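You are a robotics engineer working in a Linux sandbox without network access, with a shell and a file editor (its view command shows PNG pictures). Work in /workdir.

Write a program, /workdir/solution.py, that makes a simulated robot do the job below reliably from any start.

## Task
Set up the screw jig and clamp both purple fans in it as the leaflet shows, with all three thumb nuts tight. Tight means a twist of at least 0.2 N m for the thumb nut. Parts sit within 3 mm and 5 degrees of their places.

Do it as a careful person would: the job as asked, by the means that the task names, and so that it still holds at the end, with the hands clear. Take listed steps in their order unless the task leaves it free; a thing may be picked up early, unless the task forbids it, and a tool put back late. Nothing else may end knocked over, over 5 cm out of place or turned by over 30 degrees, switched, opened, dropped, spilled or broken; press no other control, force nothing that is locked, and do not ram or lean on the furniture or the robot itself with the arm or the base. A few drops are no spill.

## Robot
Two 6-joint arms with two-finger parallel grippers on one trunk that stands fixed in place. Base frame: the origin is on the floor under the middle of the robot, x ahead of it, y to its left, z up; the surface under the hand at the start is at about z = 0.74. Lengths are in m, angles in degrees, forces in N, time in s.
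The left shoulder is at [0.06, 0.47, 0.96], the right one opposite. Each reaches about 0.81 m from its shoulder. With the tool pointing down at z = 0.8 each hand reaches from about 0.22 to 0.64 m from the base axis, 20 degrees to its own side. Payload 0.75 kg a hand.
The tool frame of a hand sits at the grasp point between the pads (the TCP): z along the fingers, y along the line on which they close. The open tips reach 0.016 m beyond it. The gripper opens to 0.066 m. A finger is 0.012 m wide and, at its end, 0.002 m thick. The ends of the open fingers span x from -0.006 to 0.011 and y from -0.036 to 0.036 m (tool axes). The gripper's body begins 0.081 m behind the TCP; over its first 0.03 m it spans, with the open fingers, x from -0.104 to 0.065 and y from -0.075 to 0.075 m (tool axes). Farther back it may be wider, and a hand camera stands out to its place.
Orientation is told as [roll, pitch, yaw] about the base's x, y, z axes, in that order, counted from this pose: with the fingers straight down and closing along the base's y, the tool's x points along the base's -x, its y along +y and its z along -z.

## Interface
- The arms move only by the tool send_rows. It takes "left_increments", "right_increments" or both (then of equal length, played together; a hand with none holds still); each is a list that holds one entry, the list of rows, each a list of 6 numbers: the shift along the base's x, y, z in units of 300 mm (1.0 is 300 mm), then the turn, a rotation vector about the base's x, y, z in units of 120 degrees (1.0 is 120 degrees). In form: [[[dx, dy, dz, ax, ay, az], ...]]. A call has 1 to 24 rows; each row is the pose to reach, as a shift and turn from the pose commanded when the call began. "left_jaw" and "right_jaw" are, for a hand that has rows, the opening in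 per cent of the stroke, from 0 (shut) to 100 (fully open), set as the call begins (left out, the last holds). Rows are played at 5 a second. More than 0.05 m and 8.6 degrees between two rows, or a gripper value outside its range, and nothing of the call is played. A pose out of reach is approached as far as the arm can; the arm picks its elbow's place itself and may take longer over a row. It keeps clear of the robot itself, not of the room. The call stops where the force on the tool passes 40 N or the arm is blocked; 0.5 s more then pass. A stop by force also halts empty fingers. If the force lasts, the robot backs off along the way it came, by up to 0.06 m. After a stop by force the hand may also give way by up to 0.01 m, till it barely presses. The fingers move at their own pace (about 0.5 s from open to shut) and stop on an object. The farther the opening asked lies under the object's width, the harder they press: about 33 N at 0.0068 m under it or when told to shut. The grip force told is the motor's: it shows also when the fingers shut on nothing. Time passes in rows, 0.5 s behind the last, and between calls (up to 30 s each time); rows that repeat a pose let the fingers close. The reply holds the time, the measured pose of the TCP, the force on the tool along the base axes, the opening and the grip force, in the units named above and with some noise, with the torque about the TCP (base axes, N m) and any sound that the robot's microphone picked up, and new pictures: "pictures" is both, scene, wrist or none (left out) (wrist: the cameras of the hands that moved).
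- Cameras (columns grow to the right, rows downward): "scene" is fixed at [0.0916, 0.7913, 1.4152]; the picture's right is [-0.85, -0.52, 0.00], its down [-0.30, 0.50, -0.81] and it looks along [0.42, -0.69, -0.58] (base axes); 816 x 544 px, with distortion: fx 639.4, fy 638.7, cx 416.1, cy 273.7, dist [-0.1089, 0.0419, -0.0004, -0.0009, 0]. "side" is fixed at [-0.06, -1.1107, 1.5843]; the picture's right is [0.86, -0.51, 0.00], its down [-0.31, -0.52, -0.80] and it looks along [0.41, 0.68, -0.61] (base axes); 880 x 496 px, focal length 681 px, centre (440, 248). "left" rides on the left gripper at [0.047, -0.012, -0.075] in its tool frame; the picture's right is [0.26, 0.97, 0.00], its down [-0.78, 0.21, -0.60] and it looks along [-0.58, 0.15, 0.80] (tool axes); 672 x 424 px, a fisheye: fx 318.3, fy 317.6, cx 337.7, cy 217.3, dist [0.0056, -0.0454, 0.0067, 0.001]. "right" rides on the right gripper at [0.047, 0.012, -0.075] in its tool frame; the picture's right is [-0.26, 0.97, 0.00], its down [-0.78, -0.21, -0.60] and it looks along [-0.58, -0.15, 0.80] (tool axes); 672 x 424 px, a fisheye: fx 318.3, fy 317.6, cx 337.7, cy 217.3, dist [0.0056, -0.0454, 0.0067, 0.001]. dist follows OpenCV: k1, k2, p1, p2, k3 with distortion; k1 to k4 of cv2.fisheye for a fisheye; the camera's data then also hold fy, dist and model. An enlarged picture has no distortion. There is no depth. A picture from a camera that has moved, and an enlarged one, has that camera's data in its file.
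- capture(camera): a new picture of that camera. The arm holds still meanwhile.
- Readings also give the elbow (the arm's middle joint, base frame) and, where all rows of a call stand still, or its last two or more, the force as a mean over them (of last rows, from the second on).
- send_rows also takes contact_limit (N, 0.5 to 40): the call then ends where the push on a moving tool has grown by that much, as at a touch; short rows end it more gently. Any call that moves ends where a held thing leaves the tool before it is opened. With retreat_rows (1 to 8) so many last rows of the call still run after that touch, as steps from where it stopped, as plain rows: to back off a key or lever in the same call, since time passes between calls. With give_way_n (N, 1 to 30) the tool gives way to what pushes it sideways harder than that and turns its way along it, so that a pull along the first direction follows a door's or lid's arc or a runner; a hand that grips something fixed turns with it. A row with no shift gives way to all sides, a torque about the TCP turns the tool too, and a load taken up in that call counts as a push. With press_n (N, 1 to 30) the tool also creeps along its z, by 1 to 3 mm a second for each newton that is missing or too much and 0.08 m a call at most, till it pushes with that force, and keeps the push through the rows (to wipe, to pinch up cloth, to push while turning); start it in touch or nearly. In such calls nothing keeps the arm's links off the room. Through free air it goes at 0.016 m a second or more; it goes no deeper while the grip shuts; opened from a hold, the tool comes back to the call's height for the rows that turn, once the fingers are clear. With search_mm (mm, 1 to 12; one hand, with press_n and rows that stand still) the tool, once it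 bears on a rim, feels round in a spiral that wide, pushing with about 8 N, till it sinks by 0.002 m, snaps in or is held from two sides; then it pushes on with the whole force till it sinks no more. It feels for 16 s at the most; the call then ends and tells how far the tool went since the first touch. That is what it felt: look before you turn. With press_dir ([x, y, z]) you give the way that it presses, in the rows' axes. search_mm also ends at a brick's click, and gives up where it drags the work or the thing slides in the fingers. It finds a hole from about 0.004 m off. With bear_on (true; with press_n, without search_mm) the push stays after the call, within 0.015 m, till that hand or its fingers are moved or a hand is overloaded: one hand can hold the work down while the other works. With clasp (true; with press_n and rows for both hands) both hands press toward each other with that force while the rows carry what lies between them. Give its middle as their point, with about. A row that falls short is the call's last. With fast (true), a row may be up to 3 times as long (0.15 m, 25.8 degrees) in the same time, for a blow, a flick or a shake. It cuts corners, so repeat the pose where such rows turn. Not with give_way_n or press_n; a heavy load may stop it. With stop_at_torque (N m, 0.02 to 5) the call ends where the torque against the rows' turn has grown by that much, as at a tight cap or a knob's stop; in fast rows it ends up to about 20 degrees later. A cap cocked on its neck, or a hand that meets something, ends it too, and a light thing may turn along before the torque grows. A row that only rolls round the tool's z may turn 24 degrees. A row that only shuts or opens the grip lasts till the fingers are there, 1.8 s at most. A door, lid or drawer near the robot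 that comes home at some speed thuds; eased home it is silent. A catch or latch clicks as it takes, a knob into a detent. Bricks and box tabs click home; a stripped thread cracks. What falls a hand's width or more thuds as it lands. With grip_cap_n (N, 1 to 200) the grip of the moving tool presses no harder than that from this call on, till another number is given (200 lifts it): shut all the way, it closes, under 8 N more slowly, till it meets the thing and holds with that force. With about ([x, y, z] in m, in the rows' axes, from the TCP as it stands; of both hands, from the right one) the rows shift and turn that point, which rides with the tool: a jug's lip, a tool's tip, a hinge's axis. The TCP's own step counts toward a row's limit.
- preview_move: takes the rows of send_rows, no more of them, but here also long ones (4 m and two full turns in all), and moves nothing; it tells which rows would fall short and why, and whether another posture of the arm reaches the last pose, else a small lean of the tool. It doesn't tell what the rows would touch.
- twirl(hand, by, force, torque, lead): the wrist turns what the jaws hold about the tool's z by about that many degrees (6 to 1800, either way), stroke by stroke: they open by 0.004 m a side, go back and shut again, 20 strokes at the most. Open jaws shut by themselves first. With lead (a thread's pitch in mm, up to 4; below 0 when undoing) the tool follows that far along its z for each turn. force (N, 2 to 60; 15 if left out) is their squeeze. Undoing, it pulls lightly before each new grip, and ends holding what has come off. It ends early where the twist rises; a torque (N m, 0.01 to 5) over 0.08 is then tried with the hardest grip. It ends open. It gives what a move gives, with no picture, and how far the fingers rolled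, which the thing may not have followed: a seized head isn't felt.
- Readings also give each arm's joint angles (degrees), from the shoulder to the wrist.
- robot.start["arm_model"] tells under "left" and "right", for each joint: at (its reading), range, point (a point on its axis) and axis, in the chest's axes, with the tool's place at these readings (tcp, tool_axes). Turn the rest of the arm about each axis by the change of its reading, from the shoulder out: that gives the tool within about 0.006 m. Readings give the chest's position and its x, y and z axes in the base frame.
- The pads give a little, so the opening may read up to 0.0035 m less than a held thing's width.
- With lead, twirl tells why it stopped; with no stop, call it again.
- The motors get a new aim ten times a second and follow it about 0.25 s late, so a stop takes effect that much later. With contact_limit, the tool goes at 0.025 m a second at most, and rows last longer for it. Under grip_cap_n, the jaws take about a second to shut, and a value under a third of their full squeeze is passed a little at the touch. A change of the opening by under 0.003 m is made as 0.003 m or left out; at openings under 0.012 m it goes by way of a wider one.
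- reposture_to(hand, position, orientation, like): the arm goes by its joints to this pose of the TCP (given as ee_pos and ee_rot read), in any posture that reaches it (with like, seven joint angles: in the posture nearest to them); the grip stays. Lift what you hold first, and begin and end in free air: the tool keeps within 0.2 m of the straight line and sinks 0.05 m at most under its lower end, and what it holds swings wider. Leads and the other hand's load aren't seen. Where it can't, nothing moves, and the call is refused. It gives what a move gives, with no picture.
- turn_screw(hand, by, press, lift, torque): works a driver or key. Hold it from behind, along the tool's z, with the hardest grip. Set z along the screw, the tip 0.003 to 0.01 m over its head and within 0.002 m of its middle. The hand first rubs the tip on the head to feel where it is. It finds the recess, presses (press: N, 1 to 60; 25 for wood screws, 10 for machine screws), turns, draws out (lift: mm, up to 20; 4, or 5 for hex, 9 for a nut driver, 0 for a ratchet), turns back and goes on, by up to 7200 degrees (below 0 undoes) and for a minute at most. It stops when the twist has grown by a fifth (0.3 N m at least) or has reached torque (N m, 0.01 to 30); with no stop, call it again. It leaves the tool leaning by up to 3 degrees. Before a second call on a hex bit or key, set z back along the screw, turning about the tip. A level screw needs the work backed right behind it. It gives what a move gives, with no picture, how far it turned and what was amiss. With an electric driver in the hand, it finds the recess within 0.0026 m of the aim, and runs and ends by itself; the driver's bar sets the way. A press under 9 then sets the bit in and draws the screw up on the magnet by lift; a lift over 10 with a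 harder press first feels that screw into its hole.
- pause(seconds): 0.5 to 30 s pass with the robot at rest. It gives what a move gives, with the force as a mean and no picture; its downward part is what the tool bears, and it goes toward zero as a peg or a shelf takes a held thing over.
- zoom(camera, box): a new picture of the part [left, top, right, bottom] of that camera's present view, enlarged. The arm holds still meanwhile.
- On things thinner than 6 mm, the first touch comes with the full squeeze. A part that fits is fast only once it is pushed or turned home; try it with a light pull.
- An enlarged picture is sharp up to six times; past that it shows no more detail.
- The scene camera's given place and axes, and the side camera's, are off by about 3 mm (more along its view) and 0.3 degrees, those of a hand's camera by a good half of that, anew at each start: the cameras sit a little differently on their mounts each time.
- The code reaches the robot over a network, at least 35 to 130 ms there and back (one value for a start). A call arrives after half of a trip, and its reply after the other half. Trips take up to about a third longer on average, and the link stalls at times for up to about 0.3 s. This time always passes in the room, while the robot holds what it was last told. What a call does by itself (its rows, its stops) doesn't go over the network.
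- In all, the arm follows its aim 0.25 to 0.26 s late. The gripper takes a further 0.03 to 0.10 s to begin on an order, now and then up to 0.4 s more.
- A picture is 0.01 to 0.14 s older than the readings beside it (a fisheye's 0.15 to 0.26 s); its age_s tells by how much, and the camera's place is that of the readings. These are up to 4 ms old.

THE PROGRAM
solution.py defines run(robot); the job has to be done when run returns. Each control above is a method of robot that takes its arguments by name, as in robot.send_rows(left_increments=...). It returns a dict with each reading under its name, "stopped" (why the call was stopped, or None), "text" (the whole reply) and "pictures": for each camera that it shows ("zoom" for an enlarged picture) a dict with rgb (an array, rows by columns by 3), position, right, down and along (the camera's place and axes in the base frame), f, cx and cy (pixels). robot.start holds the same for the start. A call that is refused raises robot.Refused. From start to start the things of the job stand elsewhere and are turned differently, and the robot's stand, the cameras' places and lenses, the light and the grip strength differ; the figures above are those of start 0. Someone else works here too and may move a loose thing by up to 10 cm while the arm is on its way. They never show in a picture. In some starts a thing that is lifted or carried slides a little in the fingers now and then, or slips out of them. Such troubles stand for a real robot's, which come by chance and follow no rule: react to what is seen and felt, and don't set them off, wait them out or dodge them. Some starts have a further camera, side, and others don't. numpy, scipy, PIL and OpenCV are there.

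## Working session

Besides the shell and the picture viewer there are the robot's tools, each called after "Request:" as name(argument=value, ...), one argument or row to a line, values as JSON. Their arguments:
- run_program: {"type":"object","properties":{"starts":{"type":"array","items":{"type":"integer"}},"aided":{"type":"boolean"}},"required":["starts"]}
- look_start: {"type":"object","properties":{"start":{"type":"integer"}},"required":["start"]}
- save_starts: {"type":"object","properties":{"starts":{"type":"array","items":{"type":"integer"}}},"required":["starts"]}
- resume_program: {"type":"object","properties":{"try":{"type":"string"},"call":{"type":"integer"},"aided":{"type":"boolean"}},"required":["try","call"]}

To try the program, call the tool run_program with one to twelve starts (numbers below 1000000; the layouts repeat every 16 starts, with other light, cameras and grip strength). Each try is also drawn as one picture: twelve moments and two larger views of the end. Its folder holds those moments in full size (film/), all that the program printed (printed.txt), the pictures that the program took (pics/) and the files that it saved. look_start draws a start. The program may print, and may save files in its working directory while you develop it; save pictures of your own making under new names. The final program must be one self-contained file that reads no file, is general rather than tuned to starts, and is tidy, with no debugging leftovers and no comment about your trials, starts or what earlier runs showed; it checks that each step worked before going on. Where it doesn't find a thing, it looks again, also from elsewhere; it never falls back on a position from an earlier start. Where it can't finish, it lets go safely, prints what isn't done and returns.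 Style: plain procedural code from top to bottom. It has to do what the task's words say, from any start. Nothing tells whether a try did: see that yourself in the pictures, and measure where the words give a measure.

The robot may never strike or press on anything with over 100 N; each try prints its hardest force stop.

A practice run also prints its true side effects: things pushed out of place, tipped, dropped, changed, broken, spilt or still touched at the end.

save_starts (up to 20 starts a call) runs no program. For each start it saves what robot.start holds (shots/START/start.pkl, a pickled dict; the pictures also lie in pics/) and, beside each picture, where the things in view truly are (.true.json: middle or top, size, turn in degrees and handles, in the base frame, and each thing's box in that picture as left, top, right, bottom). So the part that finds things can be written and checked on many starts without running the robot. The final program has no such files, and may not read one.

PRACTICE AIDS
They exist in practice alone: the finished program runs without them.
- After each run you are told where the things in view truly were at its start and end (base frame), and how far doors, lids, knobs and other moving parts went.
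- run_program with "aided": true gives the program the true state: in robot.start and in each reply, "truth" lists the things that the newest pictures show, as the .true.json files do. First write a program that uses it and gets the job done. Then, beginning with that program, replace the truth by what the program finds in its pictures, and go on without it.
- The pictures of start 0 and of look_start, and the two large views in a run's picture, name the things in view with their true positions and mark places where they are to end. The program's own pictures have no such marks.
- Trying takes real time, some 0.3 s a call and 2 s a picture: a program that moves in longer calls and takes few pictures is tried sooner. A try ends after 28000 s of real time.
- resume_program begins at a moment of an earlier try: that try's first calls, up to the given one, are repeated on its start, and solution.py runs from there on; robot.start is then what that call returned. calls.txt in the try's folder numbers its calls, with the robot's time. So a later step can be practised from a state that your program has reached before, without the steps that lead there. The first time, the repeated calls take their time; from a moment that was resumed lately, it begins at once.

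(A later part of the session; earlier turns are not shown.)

View /workdir/v/a.png

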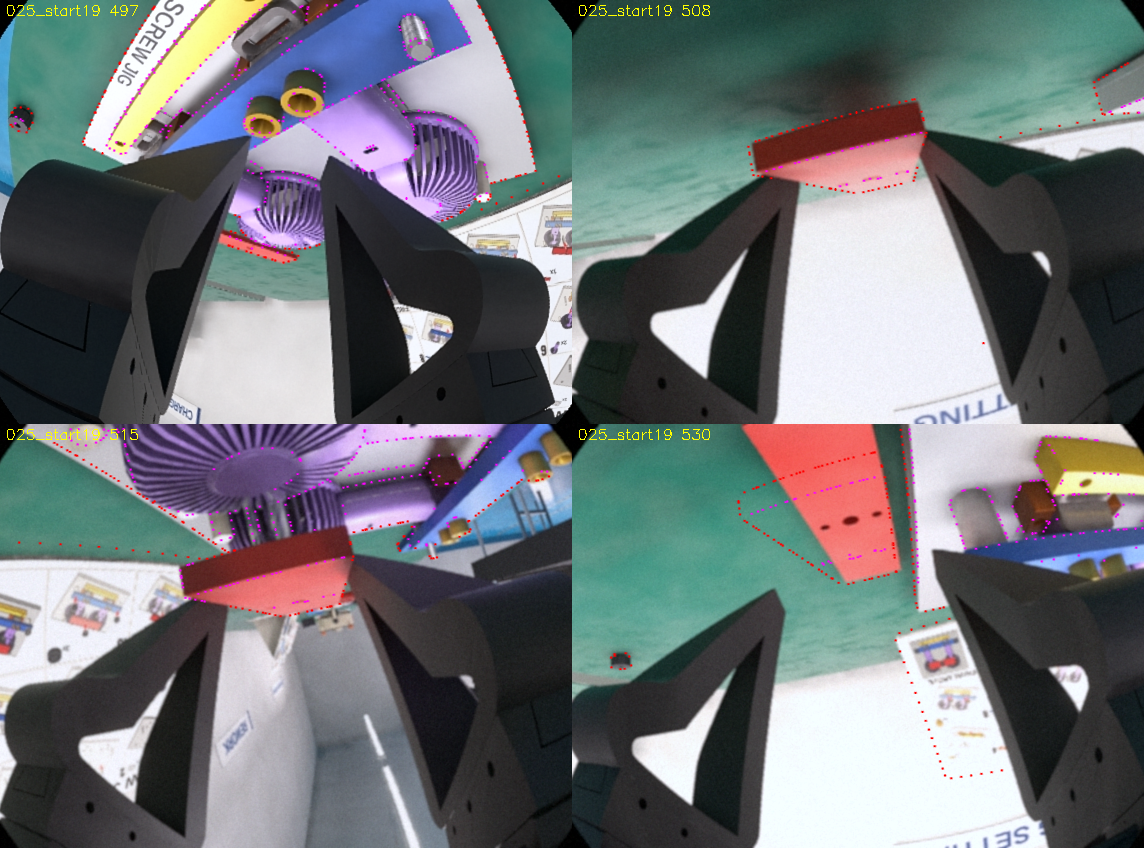

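```bash
cd /workdir && ls && wc -l src/*.py
```

```text
__pycache__
bak
build.sh
dev
pics
runs
shots
solution.py
src
start0
v
    80 src/10_geometry.py
   206 src/20_shapes.py
   229 src/30_vision.py
   143 src/40_arms.py
   145 src/50_motion.py
   334 src/60_scene.py
   281 src/70_plan.py
    92 src/75_travel.py
    58 src/80_survey.py
    65 src/82_tracking.py
   299 src/85_handling.py
    88 src/90_nuts.py
    72 src/95_run.py
  2092 total
```

```bash
cd /workdir && cat src/70_plan.py src/75_travel.py
```

```text
# ---------------------------------------------------------------- choosing hands and grips
# A grip is the tool's pose in the part's frame. The tool may lean about the line on which the
# fingers close, which adds to the arm's reach.

# For each part: its width between the fingers, and its holds. A hold tells where along the part
# it lies, how far over the part's foot the fingertips stay, and what it costs.
WIDTHS = {'pin': 12, 'saddle': 22, 'tail stop': 16, 'fan': 36, 'sleeve': 20, 'bridge': 30, 'bush': 15, 'clamp bar': 42, 'nut': 27.5}
HOLDS = {'pin': [(0, 21, 0), (0, 28, 1.5)], 'saddle': [(-24, 4, 0), (24, 4, 0)],
         'tail stop': [(0, 4, 0), (-22, 4, 1), (22, 4, 1)], 'fan': [(-64, 11, 0), (-80, 11, 0.5)],
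         'sleeve': [(0, 13, 0)], 'bridge': [(0, 1.5, 0), (-25, 1.5, 1.5), (25, 1.5, 1.5)], 'bush': [(0, 12, 0)],
         'clamp bar': [(0, 1, 0), (-20, 1, 0.8), (20, 1, 0.8), (-40, 1, 3), (-56, 1, 7), (-68, 1, 12)], 'nut': [(0, 5.5, 0)]}
# Holds in which a part can be turned over by a quarter: height, yaw, the tool's mean lean, and the width between the fingers.
TURNING = {'pin': [(26, 0, 45, 12)], 'sleeve': [(18, 0, 45, 20)], 'bush': [(16, 0, 45, 15), (11.5, 0, 135, 15)],
           'nut': [(10.5, 0, 45, 27.5), (7.5, 0, 135, 27.5)], 'saddle': [(9.5, 90, 45, 60), (8, 90, 135, 60)]}
# For each step of the leaflet: the part, the height over its seat at which it enters, and its seats on the plate.
STEPS = [('pin', 12, [shift(x, 92.3, -12) for x in (-99.3, -24.7, 24.7, 99.3)]),
         ('saddle', 12, [shift(x, -61.5, 0) for x in (-62, 62)]),
         ('tail stop', 12, [shift(0, -96.5, 0)]),
         ('fan', 26, [shift(x, 55, 0) @ turn('z', 90) for x in (-62, 62)]),
         ('sleeve', 57, [shift(x, -61.5, 0) for x in (-118, 118)]),
         ('bridge', 24.5, [shift(0, -61.5, 32.5)]),
         ('bush', 9.5, [shift(x, -61.5, 33) for x in (-72.5, -51.5, 51.5, 72.5)]),
         ('clamp bar', 22.5, [shift(0, 55, 42.2)]),
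         ('nut', 7, [shift(-118, -61.5, 50), shift(118, -61.5, 50), shift(0, 55, 57.7)])]
FULL_REACH, HOVER, LET_GO, OPEN_BY = 602, 10, 30, 10


def pointing(place, yaw=0, lean=0):
    return shift(*place) @ turn('z', yaw) @ turn('y', -lean) @ DOWN


def grip_at(x, tips, yaw, lean):
    """The grip whose fingertips stay this far over the part's foot."""
    grip = pointing((x, 0, 0), yaw, lean) @ shift(-3.4, 0, -8)
    return shift(0, 0, tips - apply(grip, [(-1.5, 0, 15.5), (8.35, 0, 15.5)])[:, 2].min()) @ grip


def grips_of(kind):
    """Each grip has its hand, the tool's pose, its cost, and the width that it spans."""
    grips = []
    leans = (-40, -20, 0, 10, 20, 30, 40, 45, 50, 55, 60)
    for (x, tips, cost), yaw, lean in itertools.product(HOLDS[kind], (0, 180) if kind == 'fan' else (0,), leans):
        grips.append((grip_at(x, tips, yaw, lean), cost + (lean / 30) ** 2 + 1.5 * (lean < 0), WIDTHS[kind]))
    for (height, yaw, lean, width), sign, more in itertools.product(TURNING.get(kind, ()), (-1, 1), (-10, 0, 10)):
        grips.append((pointing((0, 0, height), yaw, sign * (lean + more)) @ shift(-3.4, 0, -13), 8 + width / 5 * (yaw > 0), width))
    if kind == 'fan':
        for tilt, yaw, lean in itertools.product((-22, 22), (0, 180), (20, 30, 40)):
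            grip = shift(-70, 0, 19.5) @ turn('x', tilt) @ pointing((0, 0, 0), yaw, lean) @ shift(-3.4, 0, -9)
            grips.append((grip, 7 + (lean / 30) ** 2, 39.4))
    return [{'hand': hand, 'pose': pose, 'cost': cost, 'width': width} for hand in HANDS for pose, cost, width in grips
            if clearance([thing_at(hand + ' palm', pose)], [thing_at(kind, np.eye(4))]) > 6.5]


GRIPS = {kind: grips_of(kind) for kind in HOLDS}


def like_poses(kind, pose, step=12):
    """The poses in which the part looks the same."""
    yaws = (0,) if kind == 'fan' else range(0, 360, step) if on_end(thing_at(kind, pose)) else (0, 180)
    poses = [pose @ turn('z', yaw) for yaw in yaws]
    if kind in ('pin', 'sleeve') and abs(pose[2, 2]) < 0.9:
        poses += [other @ shift(0, 0, SHAPES[kind]['high'][2]) @ turn('y', 180) for other in poses]
    return poses


def stand_room(tool):
    """How much nearer the hand may come to the robot's stand and the feet of the arms."""
    points = apply(tool, [(0, 0, -5), (0, 33, -40), (0, -33, -40), (0, 50, -90), (0, -50, -90), (35, 0, -88), (-65, 0, -120)])
    top = np.where(np.abs(np.abs(points[:, 1]) - 470) < 130, 877, 825)
    return np.hypot(np.maximum(points[:, 0] - 150, 0), np.maximum(points[:, 2] - top, 0)).min() - 42


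def strain(hand, tool):
    """How awkward the pose is for the arm; infinite if it is beyond it."""
    joints, reach = rough_joints(hand, tool)
    if reach > FULL_REACH or (joints < LIMITS[0]).any() or (joints > LIMITS[1]).any() or joints[4] < 12:
        return np.inf
    room = min(stand_room(tool), stand_room(read_frames(hand, joints)[6])) if tool[0, 3] < 350 else np.inf
    ends = np.maximum([(reach - 540) / 30, (reach - 590) / 6, (joints[1] - 64.5) / 2, (22 - joints[4]) / 8, (25 - room) / 7], 0)
    return ends @ ends + (joints[3] / 90) ** 2 + (joints[5] / 180) ** 4 if room > -5 else np.inf


def backed_off(tool, share=1.0):
    """The pose from which the hand comes down on a part."""
    return shift(0, 0, share * 20) @ tool @ shift(0, 0, -share * 35)


def opening(width):
    return min(width + OPEN_BY, STROKE)


def room_for(hand, tool, gap, things):
    """How far the hand stays from these things; the fingertips may come closer to the table and the plate."""
    shapes = hand_things(hand, tool, gap)
    lows = [apply(shape['pose'], SHAPES[shape['kind']]['cloud'])[:, 2].min() - TABLE for shape in shapes]
    return min(lows[2] - 3, 4 * lows[0] + 4, 4 * lows[1] + 4, clearance(shapes, things, 8))


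def crowding(place, grip, stance, taking):
    """The cost of working in this stance, for lack of room or of reach on the way in and out."""
    hand, tool, others = grip['hand'], stance['pose'] @ grip['pose'], place['others']
    above = shift(0, 0, place['entry'] + HOVER) @ tool
    empty = [tool] + [backed_off(tool, share) if taking else shift(0, 0, share * LET_GO) @ tool for share in (0.5, 1)]
    cost, room = max(strain(hand, above) - strain(hand, tool), 0) + 0.1 * strain(hand, empty[2]), 8
    if stance['askew']:
        room = min(clearance([thing_at(place['kind'], stance['pose'])], others, 8),
                   room_for(hand, tool, STROKE, [thing_at(place['kind'], place['pose'])]) - 1)
    for pose, gap in [(pose, stance['gap']) for pose in empty] + [(above, grip['width'])]:
        if cost < np.inf and room > place['least room']:
            room = min(room, room_for(hand, pose, gap, others))
    return cost + (max(6 - room, 0) / 2.5) ** 2 if room > place['least room'] else np.inf


def station(kind, pose, entry, others, grips, thorough=False):
    """A place where a part is taken or put, with the stances in which each grip reaches it, the easiest first.

    A thorough station also lets a long part be taken askew: it swings into line as the fingers close.
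    """
    options, likes = {}, like_poses(kind, pose, 4 if thorough else 12)
    swings = (0, -15, 15, -25, 25, -35, 35) if thorough and not entry and kind not in ROUND else (0,)
    for number, grip in enumerate(grips):
        stances = []
        for like, swing in itertools.product(likes if norm((pose - shoulder_of(grip['hand']))[:2, 3]) < 850 else [], swings):
            if (like @ grip['pose'])[2, 2] < -0.45:
                like = from_twist(np.eye(6)[5] * swing, apply(like @ grip['pose'], (3.4, 0, 8))) @ like if swing else like
                cost = strain(grip['hand'], like @ grip['pose']) + (10 + abs(swing) / 5 if swing else 0)
                stances.append({'cost': cost, 'pose': like, 'askew': swing != 0, 'gap': STROKE if swing else opening(grip['width'])})
        stances = sorted((stance for stance in stances if stance['cost'] < np.inf), key=lambda stance: stance['cost'])
        if stances:
            options[number] = stances
    return {'kind': kind, 'pose': pose, 'entry': entry, 'others': others, 'grips': grips, 'options': options, 'checked': {},
            'least room': 0 if thorough else 1}


def best_stance(place, number, taking):
    """The cheapest stance in which a grip takes the part from a station, or puts it there."""
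    if (number, taking) not in place['checked']:
        best = {'cost': np.inf}
        for stance in place['options'].get(number, ()):
            if stance['cost'] < best['cost'] and (taking or not stance['askew']):
                cost = stance['cost'] + crowding(place, place['grips'][number], stance, taking)
                best = dict(stance, cost=cost) if cost < best['cost'] else best
        place['checked'][number, taking] = best
    return place['checked'][number, taking]


def plan_carry(source, goal, limit):
    """The cheapest way to carry a part from one station to another, if it costs less than the limit."""
    grips, plan = source['grips'], None
    bounds = {number: grips[number]['cost'] + 0.5 * stances[0]['cost'] + goal['options'][number][0]['cost']
              for number, stances in source['options'].items() if number in goal['options']}
    for number in sorted(bounds, key=bounds.get):
        if bounds[number] >= limit:
            break
        put = best_stance(goal, number, False)
        take = best_stance(source, number, True) if put['cost'] < np.inf else put
        if grips[number]['cost'] + 0.5 * take['cost'] + put['cost'] < limit:
            limit = grips[number]['cost'] + 0.5 * take['cost'] + put['cost']
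            plan = {'cost': limit, 'grip': grips[number], 'number': number, 'take': take, 'put': put['pose']}
    return plan


def best_grips(place, count, taking):
    """The cheapest grips at a station, each with the cost of its stance added."""
    grips, best = place['grips'], []
    for number in sorted(place['options'], key=lambda number: grips[number]['cost'] + place['options'][number][0]['cost']):
        cost = grips[number]['cost'] + best_stance(place, number, taking)['cost']
        if cost < np.inf:
            best.append(dict(grips[number], cost=cost))
        if len(best) == count:
            break
    return best


def is_free(spot, others):
    """Whether a part can be set down there: on the bare table or the plate, and clear of the other things."""
    shape = SHAPES[spot['kind']]
    half = (shape['high'] - shape['middle']) * (0.8, 0.5, 0) + 15
    foot = apply(spot['pose'], shape['middle'] + box(np.linspace(-1, 1, 7), (-1, 0, 1), (0,)) * half)
    if spot['height'] == TABLE:
        ground = lookup(WORLD['table'], (foot[:, :2] - WORKPLACE[0]) / CELL).all()
    else:
        ground = (np.abs(apply(invert(WORLD['plate']), foot)[:, :2]) < (145, 86)).all()
    return ground and clearance([spot], others[1:], 12) >= 12 and clearance(moved([spot], shift(0, 0, 9)), others[:1], 8) >= 8


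def stopovers(kind, rest, others, near, *grip_sets):
    """Free spots for a part near a place, first those that suit one grip of each set."""
    yaws = (0,) if on_end(thing_at(kind, rest)) else range(0, 360, 15)
    x, y, yaw = (values.ravel() for values in np.meshgrid(range(210, 640, 10), range(-440, 441, 20), yaws))
    costs = 0.003 * np.hypot(x - near[0], y - near[1])
    for grips in grip_sets:
        options = [np.full(len(x), np.inf)]
        for grip, like in itertools.product(grips, like_poses(kind, rest)):
            tool, shoulder = like @ grip['pose'], shoulder_of(grip['hand'])[:3, 3]
            wrist = apply(tool, (0, 0, -200))
            flat = complex(*wrist[:2]) * np.exp(1j * np.radians(yaw)) + x + 1j * y - complex(*shoulder[:2])
            reach = np.hypot(np.abs(flat), wrist[2] + TABLE - shoulder[2])
            askew = wrap(yaw + bearing(tool[:3, 1]) - 90 - np.angle(flat, deg=True))
            if tool[2, 2] < -0.45:
                options.append(grip['cost'] + (np.maximum(np.abs(reach - 430) - 100, 0) / 30) ** 2 + (askew / 90) ** 2)
        costs = costs + np.min(options, 0)
    found = []
    on_plate = (np.abs(apply(invert(WORLD['plate']), np.c_[x, y, 0 * x])[:, :2]) < (145, 125)).all(1)
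    costs[on_plate & (len(yaws) > 1)] = np.inf
    for other, place in WORLD['lost']:
        costs[missing(other) & (np.hypot(x - place[0], y - place[1]) < 40)] = np.inf
    for i in np.argsort(costs)[:min(8000, np.isfinite(costs).sum())]:
        spot = loose_thing(kind, rest, shift(x[i], y[i], ground_height((x[i], y[i], TABLE))) @ turn('z', yaw[i]))
        if all(norm(difference(spot['pose'], other)) > 35 for other in found) and is_free(spot, others):
            found.append(spot['pose'])
            yield spot


def source_of(thing, thorough):
    """The station at which a loose thing is taken. Grips that have failed on it cost more."""
    failed = thing.get('failed', ())
    grips = [dict(grip, cost=grip['cost'] + 5 * failed.count(number) + 3 * len(failed))
             for number, grip in enumerate(GRIPS[thing['kind']])]
    return station(thing['kind'], thing['pose'], thing.get('entry', 0), everything(thing), grips, thorough)


def plan_filling(things, entry, seats, thorough):
    """The next move towards filling the first of these seats: straight there, or by way of one stopover."""
    kind, sources = things[0]['kind'], [source_of(thing, thorough) for thing in things]
    put = WORLD['plate'] @ seats[0]
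    goal = station(kind, put, entry, everything(*things[:len(things) == 1]), GRIPS[kind], thorough)
    best, limit = None, np.inf
    for thing, source in zip(things, sources):
        plan = plan_carry(source, goal, limit)
        if plan:
            best, limit = dict(plan, thing=thing, seat=seats[0], entry=entry), plan['cost']
    pairs = [pair for pair in zip(things, sources) if limit > 7 and best_grips(pair[1], 1, True)]
    for thing, source in sorted(pairs, key=lambda pair: norm((pair[0]['pose'] - put)[:3, 3]))[:2]:
        spare = [dict(loose_thing(kind, UPRIGHT, WORLD['plate'] @ seat), entry=entry) for seat in seats[1:]]
        spare = [spot for spot in spare if kind != 'nut' and 'entry' not in thing and clearance([spot], WORLD['loose'], 3) >= 3]
        free = stopovers(kind, RESTS[kind][0], everything(thing), put[:3, 3], best_grips(source, 6, True), best_grips(goal, 6, False))
        for count, spot in enumerate(itertools.chain(spare, free)):
            if count > (6 if best else 25):
                break
            between = station(kind, spot['pose'], spot.get('entry', 0), everything(thing), GRIPS[kind])
            extra = 3 + 4 * thing.get('moves', 0) + 1.5 * ('entry' in spot)
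            second = plan_carry(between, goal, limit - extra)
            first = second and plan_carry(source, between, limit - extra - second['cost'])
            if first:
                limit = first['cost'] + second['cost'] + extra
                best = dict(first, thing=thing, spot=spot, entry=spot.get('entry', 0), cost=limit)
    return best


def plan_easing(thing):
    """A move that brings a thing nearer the middle of the table, and upright or a quarter turn nearer to that."""
    kind, source = thing['kind'], source_of(thing, True)
    for rest in RESTS[kind][:2]:
        spots = stopovers(kind, rest, everything(thing), (380, 0.3 * thing['pose'][1, 3]), best_grips(source, 8, True))
        for spot in itertools.islice(spots, 25):
            plan = plan_carry(source, station(kind, spot['pose'], 0, everything(thing), GRIPS[kind]), np.inf)
            if plan and (angle_between(spot['pose'][2, :3], thing['pose'][2, :3]) > 20 or norm(middle(spot) - middle(thing)) > 40):
                return dict(plan, thing=thing, spot=spot, entry=0)
    return None


def plan_move(kind, entry, seats):
    """The next move towards filling these seats. A part on the plate comes first, and so does the farthest seat."""
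    things = [thing for thing in WORLD['loose'] if thing['kind'] == kind]
    side = sum(thing['pose'][1, 3] - WORLD['plate'][1, 3] for thing in things if 'moves' not in thing)
    home = shoulder_of('left' if side > 0 else 'right')
    seats = sorted(seats, key=lambda seat: -norm((WORLD['plate'] @ seat - home)[:2, 3]))
    on_plate = [[thing] for thing in things if thing['height'] != TABLE or thing.get('leaning')]
    for group in on_plate + [things] * (len(things) > len(on_plate)):
        for first in range(len(seats)):
            plans = [plan_filling(group, entry, seats[first:], False)]
            if not plans[0] or plans[0]['cost'] > 30:
                plans.append(plan_filling(group, entry, seats[first:], True))
            if any(plans):
                return min(filter(None, plans), key=lambda plan: plan['cost'])
        plan = next(filter(None, map(plan_easing, sorted(group, key=lambda thing: thing.get('moves', 0)))), None)
        if plan:
            return plan
    return None

# ---------------------------------------------------------------- finding a way

def moving_things(hand, joints):
    tool = true_frames(hand, joints)[6]
    return hand_things(hand, tool, ARMS[hand]['gap']) + held_things(hand, tool)


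def lowest(things):
    return min(apply(thing['pose'], SHAPES[thing['kind']]['cloud'])[:, 2].min() for thing in things)


def raised(hand, joints, height, elbow):
    """The posture with the elbow bent this far at least, and the shoulder lifted till hand and load are over this height."""
    joints = joints.copy()
    bend = max(elbow - joints[2], 0)
    joints[1:3] += (-0.6 * bend, bend)
    while lowest(moving_things(hand, joints)) < height and joints[1] > LIMITS[0, 1]:
        joints[1] -= 1
    return joints


def least_room(hand, path):
    """How far the hand and its load stay clear of the margin, which narrows towards both ends of the path."""
    arm, things, least = ARMS[hand], everything(), 0
    ends = [true_frames(hand, joints)[6][:3, 3] for joints in (arm['joints'], path[-1])]
    for first, last in zip([arm['joints'], *path], path):
        for joints in joint_steps(hand, first, last, 14):
            shapes = moving_things(hand, joints)
            margin = min(22, 0.25 * min(norm(shapes[2]['pose'][:3, 3] - end) for end in ends))
            rooms = lowest(shapes) - TABLE, clearance(shapes, things, margin), stand_room(shapes[2]['pose']) + 5
            least = min(least, min(rooms) - margin)
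    return least


def way_to(hand, goal):
    """The lowest of several ways to a pose that is clear of everything, or else the roomiest."""
    start, end, ways = ARMS[hand]['joints'], joints_for(hand, goal), []
    for height, elbow in ((805, -90), (830, -90), (860, -90), (860, 0), (890, 25), (890, 50), (940, 65)):
        path = [raised(hand, start, height, -90), raised(hand, start, height, elbow),
                raised(hand, end, height, elbow), raised(hand, end, height, -90), end]
        path = [joints for joints, before in zip(path, [start, *path]) if norm(joints - before) > 0.01] or [end]
        ways.append((least_room(hand, path), -len(ways), path))
        if ways[-1][0] >= 0:
            break
    say('  way', hand, [round(float(way[0]), 1) for way in ways])
    return max(ways, key=lambda way: way[:2])[2]


def rise(hand, height):
    return follow(hand, line_to(hand, shift(0, 0, height) @ tool_of(hand)), 10)


def lift_clear(hand):
    """Lifts the hand straight up while it is close to anything."""
    for _ in range(3):
        shapes = moving_things(hand, ARMS[hand]['joints'])
        if clearance(shapes, everything(), 4) < 4 or lowest(shapes) < TABLE + 10:
            rise(hand, 22)


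def travel(hand, goal):
    """Goes to a pose, after the other arm has made room."""
    for other in HANDS:
        if other != hand:
            park(other)
    ARMS[hand]['parked'] = False
    lift_clear(hand)
    return follow(hand, way_to(hand, goal), 32)


def parking_place(hand):
    return pointing((250, 480 * SIDE[hand], 1020), 0, -15)


def park(hand):
    for _ in range(3):
        if not ARMS[hand]['parked']:
            lift_clear(hand)
            ARMS[hand]['parked'] = follow(hand, way_to(hand, parking_place(hand)))


def vantages(hand, point, distance):
    """Poses from which the hand's camera looks at a point, the easiest first."""
    poses, mount = [], ARMS[hand]['mount']
    for yaw, lean, extra in itertools.product(range(-150, 181, 30), (-30, -15, 0, 15, 30), (0, 60, 120)):
        tool = pointing(point, yaw, lean)
        tool = shift(*point - apply(tool @ mount, (0, -0.12 * distance, distance + extra))) @ tool
        poses.append((strain(hand, tool) + ((lean + 10) / 30) ** 2 + extra / 30, tool))
    for cost, tool in sorted(poses, key=lambda pair: pair[0]):
        if cost < np.inf and tool[2, 3] > TABLE + 60 and clearance(hand_things(hand, tool, STROKE), everything(), 25) >= 25:
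            yield tool
```

```bash
cd /workdir && cat src/80_survey.py src/82_tracking.py src/85_handling.py
```

```text
# ---------------------------------------------------------------- the survey

SURVEY = [(300, 120, -20), (300, 310, -20), (300, 500, -20), (360, 500, 0), (360, 310, 0), (350, 120, 0),
          (450, 120, 10), (450, 310, 15), (450, 500, 15)]


def views_from(hand, stands):
    views = []
    for x, y, lean in stands:
        follow(hand, [joints_for(hand, pointing((x, y * SIDE[hand], 1020), 0, lean))])
        views.append(look(hand))
    return views


def calibrate(hand):
    """Looks at the plate from three sides."""
    done = []
    for tool in vantages(hand, WORLD['plate'][:3, 3], 250):
        if all(norm(difference(tool, other)[3:]) > 50 for other in done) and travel(hand, tool):
            done.append(tool)
            view = look(hand)
            lock_on_plate(view)
            yield view
        if len(done) == 3:
            return


def survey():
    """Finds the plate, the leaflet, the loose things and the table. Tells whether the plate was found."""
    home = {hand: [joints_for(hand, parking_place(hand))] for hand in HANDS}
    views = []
    follow('right', home['right'])
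    for hand in HANDS:
        own = views_from(hand, SURVEY)
        found = spot_plate(own)
        if not found:
            own += views_from(hand, [(400, 200, -10), (380, 20, 0), (450, 40, 25), (380, 300, 25)])
            found = spot_plate(own)
        if not found:
            return False
        ARMS[hand]['parked'] = follow(hand, home[hand])
        if hand == HANDS[0]:
            WORLD['plate'] = level(found[1], PLATE_TOP)
        learn_from_plate(*found)
        for view in by_plate_in_view([placed(view) for view in own], WORLD['plate']):
            if view['joints'] is not found[0]['joints']:
                lock_on_plate(view)
        balance_white(hand, [placed(view) for view in own])
        views += own
    WORLD['fixed'] = [spot_leaflet([placed(view) for view in views])]
    for hand in HANDS[::-1]:
        views += calibrate(hand)
    views = [placed(view) for view in views]
    WORLD['fixed'] = [spot_leaflet(views)]
    notice(views)
    WORLD['table'] = map_table(views)
    return True

# ---------------------------------------------------------------- keeping track of things

def is_loose(thing):
    return any(other is thing for other in WORLD['loose'])


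def lose(kind, place):
    WORLD['lost'].append((kind, np.r_[place[:2], ground_height(place)]))


def refresh(view):
    """Follows the things that have shifted a little, forgets those that are gone, and adds the new ones."""
    view = placed(view)
    for thing in list(WORLD['loose']):
        if norm(middle(thing) - view['pose'][:3, 3]) < 340 and 'entry' not in thing:
            others = everything(thing) + held_things(view['owner'], view['tool'])
            match, shown = overlap(view, thing, others)
            if shown > 0.5 and match < 0.6:
                seen = refit(view, thing, (4, 4, 1.5, 0.3, 0.3, 4), others)
                say('  refit', thing['kind'], middle(thing), middle(seen['thing']), seen['score'], seen['shown'])
                if seen['score'] > 0.85:
                    thing.update(seen['thing'])
                elif seen['shown'] > 0.5 and seen['share'] < 0.8:
                    forget(thing)
                    lose(thing['kind'], middle(thing))
    notice([view])


def look_at(point, side=0):
    """Looks at a point from over the table, from one of several sides. Returns the view, if there is one."""
    sides = []
    for hand in sorted(HANDS, key=lambda hand: -SIDE[hand] * point[1]):
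        for tool in vantages(hand, point, 260) if len(sides) <= side and not ARMS[hand]['held'] else ():
            if all(norm(difference(tool, other)[3:]) > 50 for _, other in sides):
                sides.append((hand, tool))
            if len(sides) > side:
                break
    if not sides or not travel(*sides[-1]):
        return None
    set_gap(sides[-1][0], STROKE)
    view = look(sides[-1][0])
    found = not lock_on_plate(view, 250) and spot_plate([view])
    if found:
        WORLD.update(plate=level(found[1], PLATE_TOP), drift=2)
        lock_on_plate(view)
    return placed(view)


def seek(kind, count, everywhere=True):
    """Looks about till this many parts of a kind are known: where one was lost, then all over the table."""
    lost = [place for other, place in WORLD['lost'][::-1] if other == kind][:2]
    side = np.sign(sum(thing['pose'][1, 3] for thing in known(kind) if is_loose(thing)) or 1)
    grid = [np.array([x, y * sign, TABLE]) for sign in (side, -side) for y in (300, 500, 120) for x in (380, 620)]
    looks = [(place, side) for side in range(3) for place in lost]
    if everywhere:
        looks += [(place, side) for side in range(2) for place in grid + [WORLD['plate'][:3, 3]]]
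    for place, side in looks:
        if len(known(kind)) >= count:
            break
        say('  seeking', kind, place, side)
        view = look_at(place, side)
        if view:
            refresh(view)
    return len(known(kind)) >= count

# ---------------------------------------------------------------- picking

def locate(hand, thing):
    """The motion that brings a loose thing to where the hand's camera sees it; None if it is gone or lies another way."""
    view, others, shape = look(hand), everything(thing), SHAPES[thing['kind']]
    sigmas = (4, 4, 4, 4, 4, 4) if thing.get('leaning') else (2.5 + shape['radius'] / 20, 3, 0.5, 0.2, 0.2, 3)
    seen = refit(view, thing, sigmas, others, 2 * tool_doubt(hand, view['joints'], middle(thing)))
    say('  locate', seen['share'], seen['count'], seen['score'], seen['shown'], to_twist(seen['motion'], middle(thing)))
    there = convincing(thing['kind'], seen) and seen['score'] > 1
    if there:
        thing.update(seen['thing'])
    if there and seen['score'] < 1.45 and 'entry' not in thing:
        other = identify(view, [thing['kind']], project(view, apply(thing['pose'], shape['cloud'])), others, True)
        if other and angle_between(other['pose'][2, :3], thing['pose'][2, :3]) > 7 and thing.get('doubted', 0) < 2:
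            thing.update(other, leaning=other.get('leaning'), doubted=thing.get('doubted', 0) + 1)
            say('NOTE lies otherwise', thing['pose'][2, :3])
            return None
    if not there:
        forget(thing)
        lose(thing['kind'], middle(thing))
    refresh(view)
    return seen['motion'] if is_loose(thing) else None


def settle(hand, goal, allowed, pace=12):
    """Goes straight to a pose, and again while it misses by more than allowed."""
    trim = ARMS[hand]['trim']
    for _ in range(4):
        if not follow(hand, line_to(hand, goal), pace):
            return False
        miss = norm(difference(goal, tool_of(hand))[:3])
        say('  settle', difference(goal, tool_of(hand)))
        if miss < allowed:
            break
    if miss > 2.5 * allowed:
        ARMS[hand]['trim'] = trim
    return miss <= 2.5 * allowed


def let_go(hand):
    """Takes the strain off the arm, opens the fingers and lifts them clear."""
    arm = ARMS[hand]
    follow(hand, [arm['joints']], learn=0)
    set_gap(hand, opening(arm['held']['width']))
    arm['held'] = None
    rise(hand, LET_GO)


def holds(hand):
    return -4.5 < ARMS[hand]['gap'] - ARMS[hand]['held']['width'] < 3.5


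def measure_held(hand, view):
    """Fits the part in the fingers, within wider and wider doubts. Tells whether the view shows it."""
    view, held = placed(view), ARMS[hand]['held']
    kind, part, results = held['kind'], held_things(hand, view['tool'])[0], []
    for slip, pivot, enough in ((2, 2.5, 0.8), (6, 7, 0.6), (14, 17, 0), (40, 17, 0)):
        doubt = doubt_about(part, view['tool'], (slip, 0.15 * slip, min(slip, 14), 0.4 * pivot, pivot, 0.3 * pivot))
        results.append(best_fit(view, [part], everything(), doubt, 0.8, 2))
        if any(convincing(kind, result) and result['share'] > enough for result in results):
            break
    result = max(results, key=lambda result: (convincing(kind, result), result['share'] * result['count']))
    pose = invert(view['tool']) @ result['motion'] @ part['pose']
    if kind in ROUND:
        pose = pose @ turn('z', bearing(pose[1, :3]) - 90)
    say('  held', result['share'], result['count'], difference(pose, held['pose']), result['ends'])
    if convincing(kind, result):
        held['pose'] = pose
    return convincing(kind, result)


def pick(plan, lift):
    """Tells whether the part is in the hand and off the ground."""
    thing, grip, take = plan['thing'], plan['grip'], plan['take']
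    hand, tool = grip['hand'], take['pose'] @ grip['pose']
    if not travel(hand, backed_off(tool)):
        return False
    set_gap(hand, STROKE if room_for(hand, tool_of(hand), STROKE, everything()) > 4 else take['gap'])
    motion = locate(hand, thing)
    if motion is None or norm(difference(motion @ tool, tool)[:3]) > 25:
        return False
    tool = motion @ tool
    thing['failed'] = thing.get('failed', ()) + (plan['number'],)
    if min(room_for(hand, backed_off(tool, share), take['gap'], everything(thing)) for share in (0, 0.5)) < -2.5:
        return False
    set_gap(hand, take['gap'])
    if not (settle(hand, backed_off(tool, 0.45), 3 if take['gap'] - grip['width'] > 8 else 1.5) and settle(hand, tool, 2.2, 8)):
        rise(hand, LET_GO)
        return False
    set_gap(hand, 0)
    ARMS[hand]['held'] = dict(thing_at(thing['kind'], invert(grip['pose'])), width=grip['width'], moves=thing.get('moves', 0))
    say('  gripped', ARMS[hand]['gap'], difference(tool, tool_of(hand)))
    if not holds(hand):
        ARMS[hand]['held']['width'] = max(grip['width'], ARMS[hand]['gap'])
        empty = ARMS[hand]['gap'] < 3
        let_go(hand)
        refresh(look(hand))
        if empty and is_loose(thing) and len(thing['failed']) > 1:
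            forget(thing)
            WORLD['false'].append(thing_at(thing['kind'], thing['pose']))
        return False
    forget(thing)
    return rise(hand, lift) and holds(hand) and measure_held(hand, look(hand))


# ---------------------------------------------------------------- placing

def held_pose(hand):
    return tool_of(hand) @ ARMS[hand]['held']['pose']


def held_grip(hand):
    return {'hand': hand, 'pose': invert(ARMS[hand]['held']['pose']), 'cost': 0, 'width': ARMS[hand]['held']['width']}


def part_miss(hand, put):
    """How the held part's foot would have to move to sit at put."""
    return difference(put, held_pose(hand))


def lower_to(hand, put, height, pace, learn=1):
    return follow(hand, line_to(hand, shift(0, 0, height) @ put @ held_grip(hand)['pose']), pace, learn)


def wiggle(hand, put, radius, depth):
    """Bears down a little harder, draws towards the seat and circles, so that a chamfer can lead the part in."""
    arm = ARMS[hand]
    miss = part_miss(hand, put) * SIDEWAYS * 0.7
    swing = 0 if arm['held']['kind'] in ROUND else 0.4 * np.degrees(radius / SHAPES[arm['held']['kind']]['radius'])
    centre = apply(arm['aim'] @ invert(tool_of(hand)), put[:3, 3])
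    aims = []
    for row in range(1, 18):
        size, angle = min(1, row / 3, (17 - row) / 3), row * np.pi / 4
        circling = size * np.array([radius * np.cos(angle), radius * np.sin(angle), 0, 0, 0, swing * np.sin(0.6 * angle)])
        aims.append(from_twist(circling + miss + (0, 0, -depth, 0, 0, 0), centre) @ arm['aim'])
    arm['trim'] = arm['trim'] + miss
    return play(hand, aims)


def slide_home(hand, put, entry):
    """Lowers the part from its entry to its seat, and wiggles wherever it sticks."""
    arm, height, stuck = ARMS[hand], entry + 1, 0
    trim = arm['trim']
    while stuck < (5 if entry else 1):
        before = height
        if stuck:
            moving = wiggle(hand, put, 1 + stuck, 3 * (stuck < 3))
        else:
            moving = lower_to(hand, put, max(height - 7, -4), 3.6, SIDEWAYS)
        height = -part_miss(hand, put)[2]
        say('  slide', stuck, part_miss(hand, put), arm['force'])
        WORLD['drift'] += 0.15 * (entry > 0) + 3 * (not moving)
        if height < 1.3 or not moving:
            break
        stuck = 0 if height < before - 3 else stuck + 1
    arm['trim'] = trim
    follow(hand, [arm['joints']], learn=0)


def off_seat(pose, put, kind):
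    """How far the corners of a part lie from their places, at the most."""
    shape = SHAPES[kind]
    corners = box(*np.c_[shape['low'], shape['high']]) * ((0, 0, 1) if kind in ROUND else (1, 1, 1))
    return np.abs(apply(pose, corners) - apply(put, corners)).max()


def best_put(hand, put, entry):
    """Of the like poses at a place, the one that best suits the part as it lies in the fingers, or None."""
    place = station(ARMS[hand]['held']['kind'], put, entry, everything(), [held_grip(hand)], True)
    return best_stance(dict(place, **{'least room': -1.5}), 0, False).get('pose')


def hover(hand, put, entry):
    """Brings the held part over its place, as low as leaves room to spare."""
    tools = [shift(0, 0, entry + HOVER + more) @ put @ held_grip(hand)['pose'] for more in range(0, 37, 6)]
    tool = next((tool for tool in tools if room_for(hand, tool, ARMS[hand]['gap'], everything()) >= 7), tools[-1])
    return follow(hand, line_to(hand, tool), 8) if norm(difference(tool, tool_of(hand))) < 25 else travel(hand, tool)


def close_in(hand, put, entry):
    """Lowers the held part, in corrected steps, to just over its entry."""
    for height in [*np.arange(-part_miss(hand, put)[2] - 9, entry + 9, -9), entry + 4, entry + 3, entry + 2.5]:
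        if not lower_to(hand, put, height, 5):
            return False
        say('  near', part_miss(hand, put))
        if height < entry + 5 and off_seat(shift(0, 0, part_miss(hand, put)[2]) @ held_pose(hand), put, ARMS[hand]['held']['kind']) < 1.3:
            break
    return True


def place(hand, put, entry):
    """Brings the held part to a seat (entry above 0) or a free spot and lets it go there. Tells whether it did."""
    kind, at_first = ARMS[hand]['held']['kind'], ARMS[hand]['held']['pose']
    for attempt in range(5):
        put = best_put(hand, put, entry)
        if put is None or not hover(hand, put, entry):
            return False
        view, before, expected = look(hand), WORLD['plate'], put @ held_grip(hand)['pose']
        locked = lock_on_plate(view)
        WORLD['drift'] += LOST_PLATE * (not locked)
        measured = holds(hand) and measure_held(hand, view)
        if not entry:
            refresh(view)
        put = WORLD['plate'] @ invert(before) @ put if entry else put
        if not (locked and measured if entry else ARMS[hand]['gap'] > 5) or clearance([thing_at(kind, put)], WORLD['loose'], 2) < 2:
            return False
        if norm(difference(put @ held_grip(hand)['pose'], expected)) > 10:
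            continue
        if not close_in(hand, put, entry):
            return False
        slide_home(hand, put, entry)
        if ARMS[hand]['gap'] < 5:
            return False
        measure_held(hand, look(hand))
        height, off = -part_miss(hand, put)[2], off_seat(held_pose(hand), put, kind)
        say('  home', height < 3 and off < 4, part_miss(hand, put), off)
        if height < 3 and off < 4 or not entry and (attempt or height < 4):
            let_go(hand)
            return True
        rise(hand, entry + HOVER + 8 - height)
        if angle_between(ARMS[hand]['held']['pose'][:3, 2], at_first[:3, 2]) > 15:
            break
    return False


def sits_in_seat(view, part):
    view, part = placed(view), moved([part], WORLD['plate'])[0]
    kind, put = part['kind'], part['pose']
    doubt = doubt_about(part, put, (1.5, 1.5, 1.5, 1, 1, 1)) * (kind not in ROUND) + doubt_about(part, put, (1, 1, 1, 0.5, 0.5, 0))
    result = best_fit(view, [part], all_but(put), doubt)
    off, (match, _) = off_seat(result['motion'] @ put, put, kind), overlap(view, part, all_but(put))
    say('  check', kind, result['share'], result['count'], off, match)
    return off < 3 and (result['share'] > 0.45 and result['count'] > 15 and match > 0.5 or result['share'] > 0.8 and result['count'] > 50)


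def note_seat(hand, kind, seat):
    """Takes note of a part that was let go in its seat, if a picture from here or from another side shows it there."""
    WORLD['seated'].append(dict(thing_at(kind, seat), seat=seat))
    view, count = look(hand), len(known(kind))
    lock_on_plate(view)
    for side in range(3):
        view = look_at(apply(WORLD['plate'], seat[:3, 3]), side - 1) if side else view
        if view and sits_in_seat(view, WORLD['seated'][-1]):
            return
    WORLD['seated'].pop()
    lose(kind, apply(WORLD['plate'], seat[:3, 3]))
    seek(kind, count, False)


def note_spot(hand, spot, moves):
    """Takes note of a part that was set down on its way, where the picture shows it."""
    WORLD['loose'].append(dict(spot, moves=moves))
    count = len(known(spot['kind']))
    locate(hand, WORLD['loose'][-1])
    seek(spot['kind'], count, False)


def tilted_rests(kind, grip):
    """From a part's nearest rest, further and further towards the way it hangs under an upright hand."""
    hanging = -grip['pose'][:3, 2]
    upward = max((rest[2, :3] for rest in RESTS[kind]), key=lambda upward: upward @ hanging)
    for share in (0.25, 0.5, 1):
        axes = Rotation.align_vectors([(0, 0, 1)], [upward + share * (hanging - upward)])[0].as_matrix()
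        yield resting(kind, make_pose(axes, np.zeros(3)))


def set_down(hand):
    """Frees the hand of a part that cannot go on: it is put on the table, as level as the grip allows, or else on what lies below."""
    held, grip = ARMS[hand]['held'], held_grip(hand)
    kind = held['kind']
    spots = (spot for rest in RESTS[kind] + list(tilted_rests(kind, grip))
             for spot in itertools.islice(stopovers(kind, rest, everything(), tool_of(hand)[:3, 3], [grip]), 12)
             if best_put(hand, spot['pose'], 0) is not None)
    for spot in itertools.islice(spots, 4):
        if ARMS[hand]['gap'] > 5 and place(hand, spot['pose'], 0):
            note_spot(hand, spot, held['moves'] + 1)
            return
    depth = lowest(moving_things(hand, ARMS[hand]['joints'])) - TABLE
    follow(hand, line_to(hand, shift(0, 0, -depth) @ tool_of(hand)), 5, 0, contact_limit=10)
    lose(kind, held_pose(hand)[:3, 3])
    let_go(hand)


def recover(hand):
    """After a move that failed: sets down what the hand still holds, and looks for what it has lost."""
    held = ARMS[hand]['held']
    if held:
        count = len(known(held['kind']))
        set_gap(hand, 0)
        say('FAILED while holding', ARMS[hand]['gap'])
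        WORLD['drift'] += 1
        if ARMS[hand]['gap'] > 5:
            measure_held(hand, look(hand))
            set_down(hand)
        else:
            lose(held['kind'], held_pose(hand)[:3, 3])
            ARMS[hand]['held'] = None
        seek(held['kind'], count, False)
```

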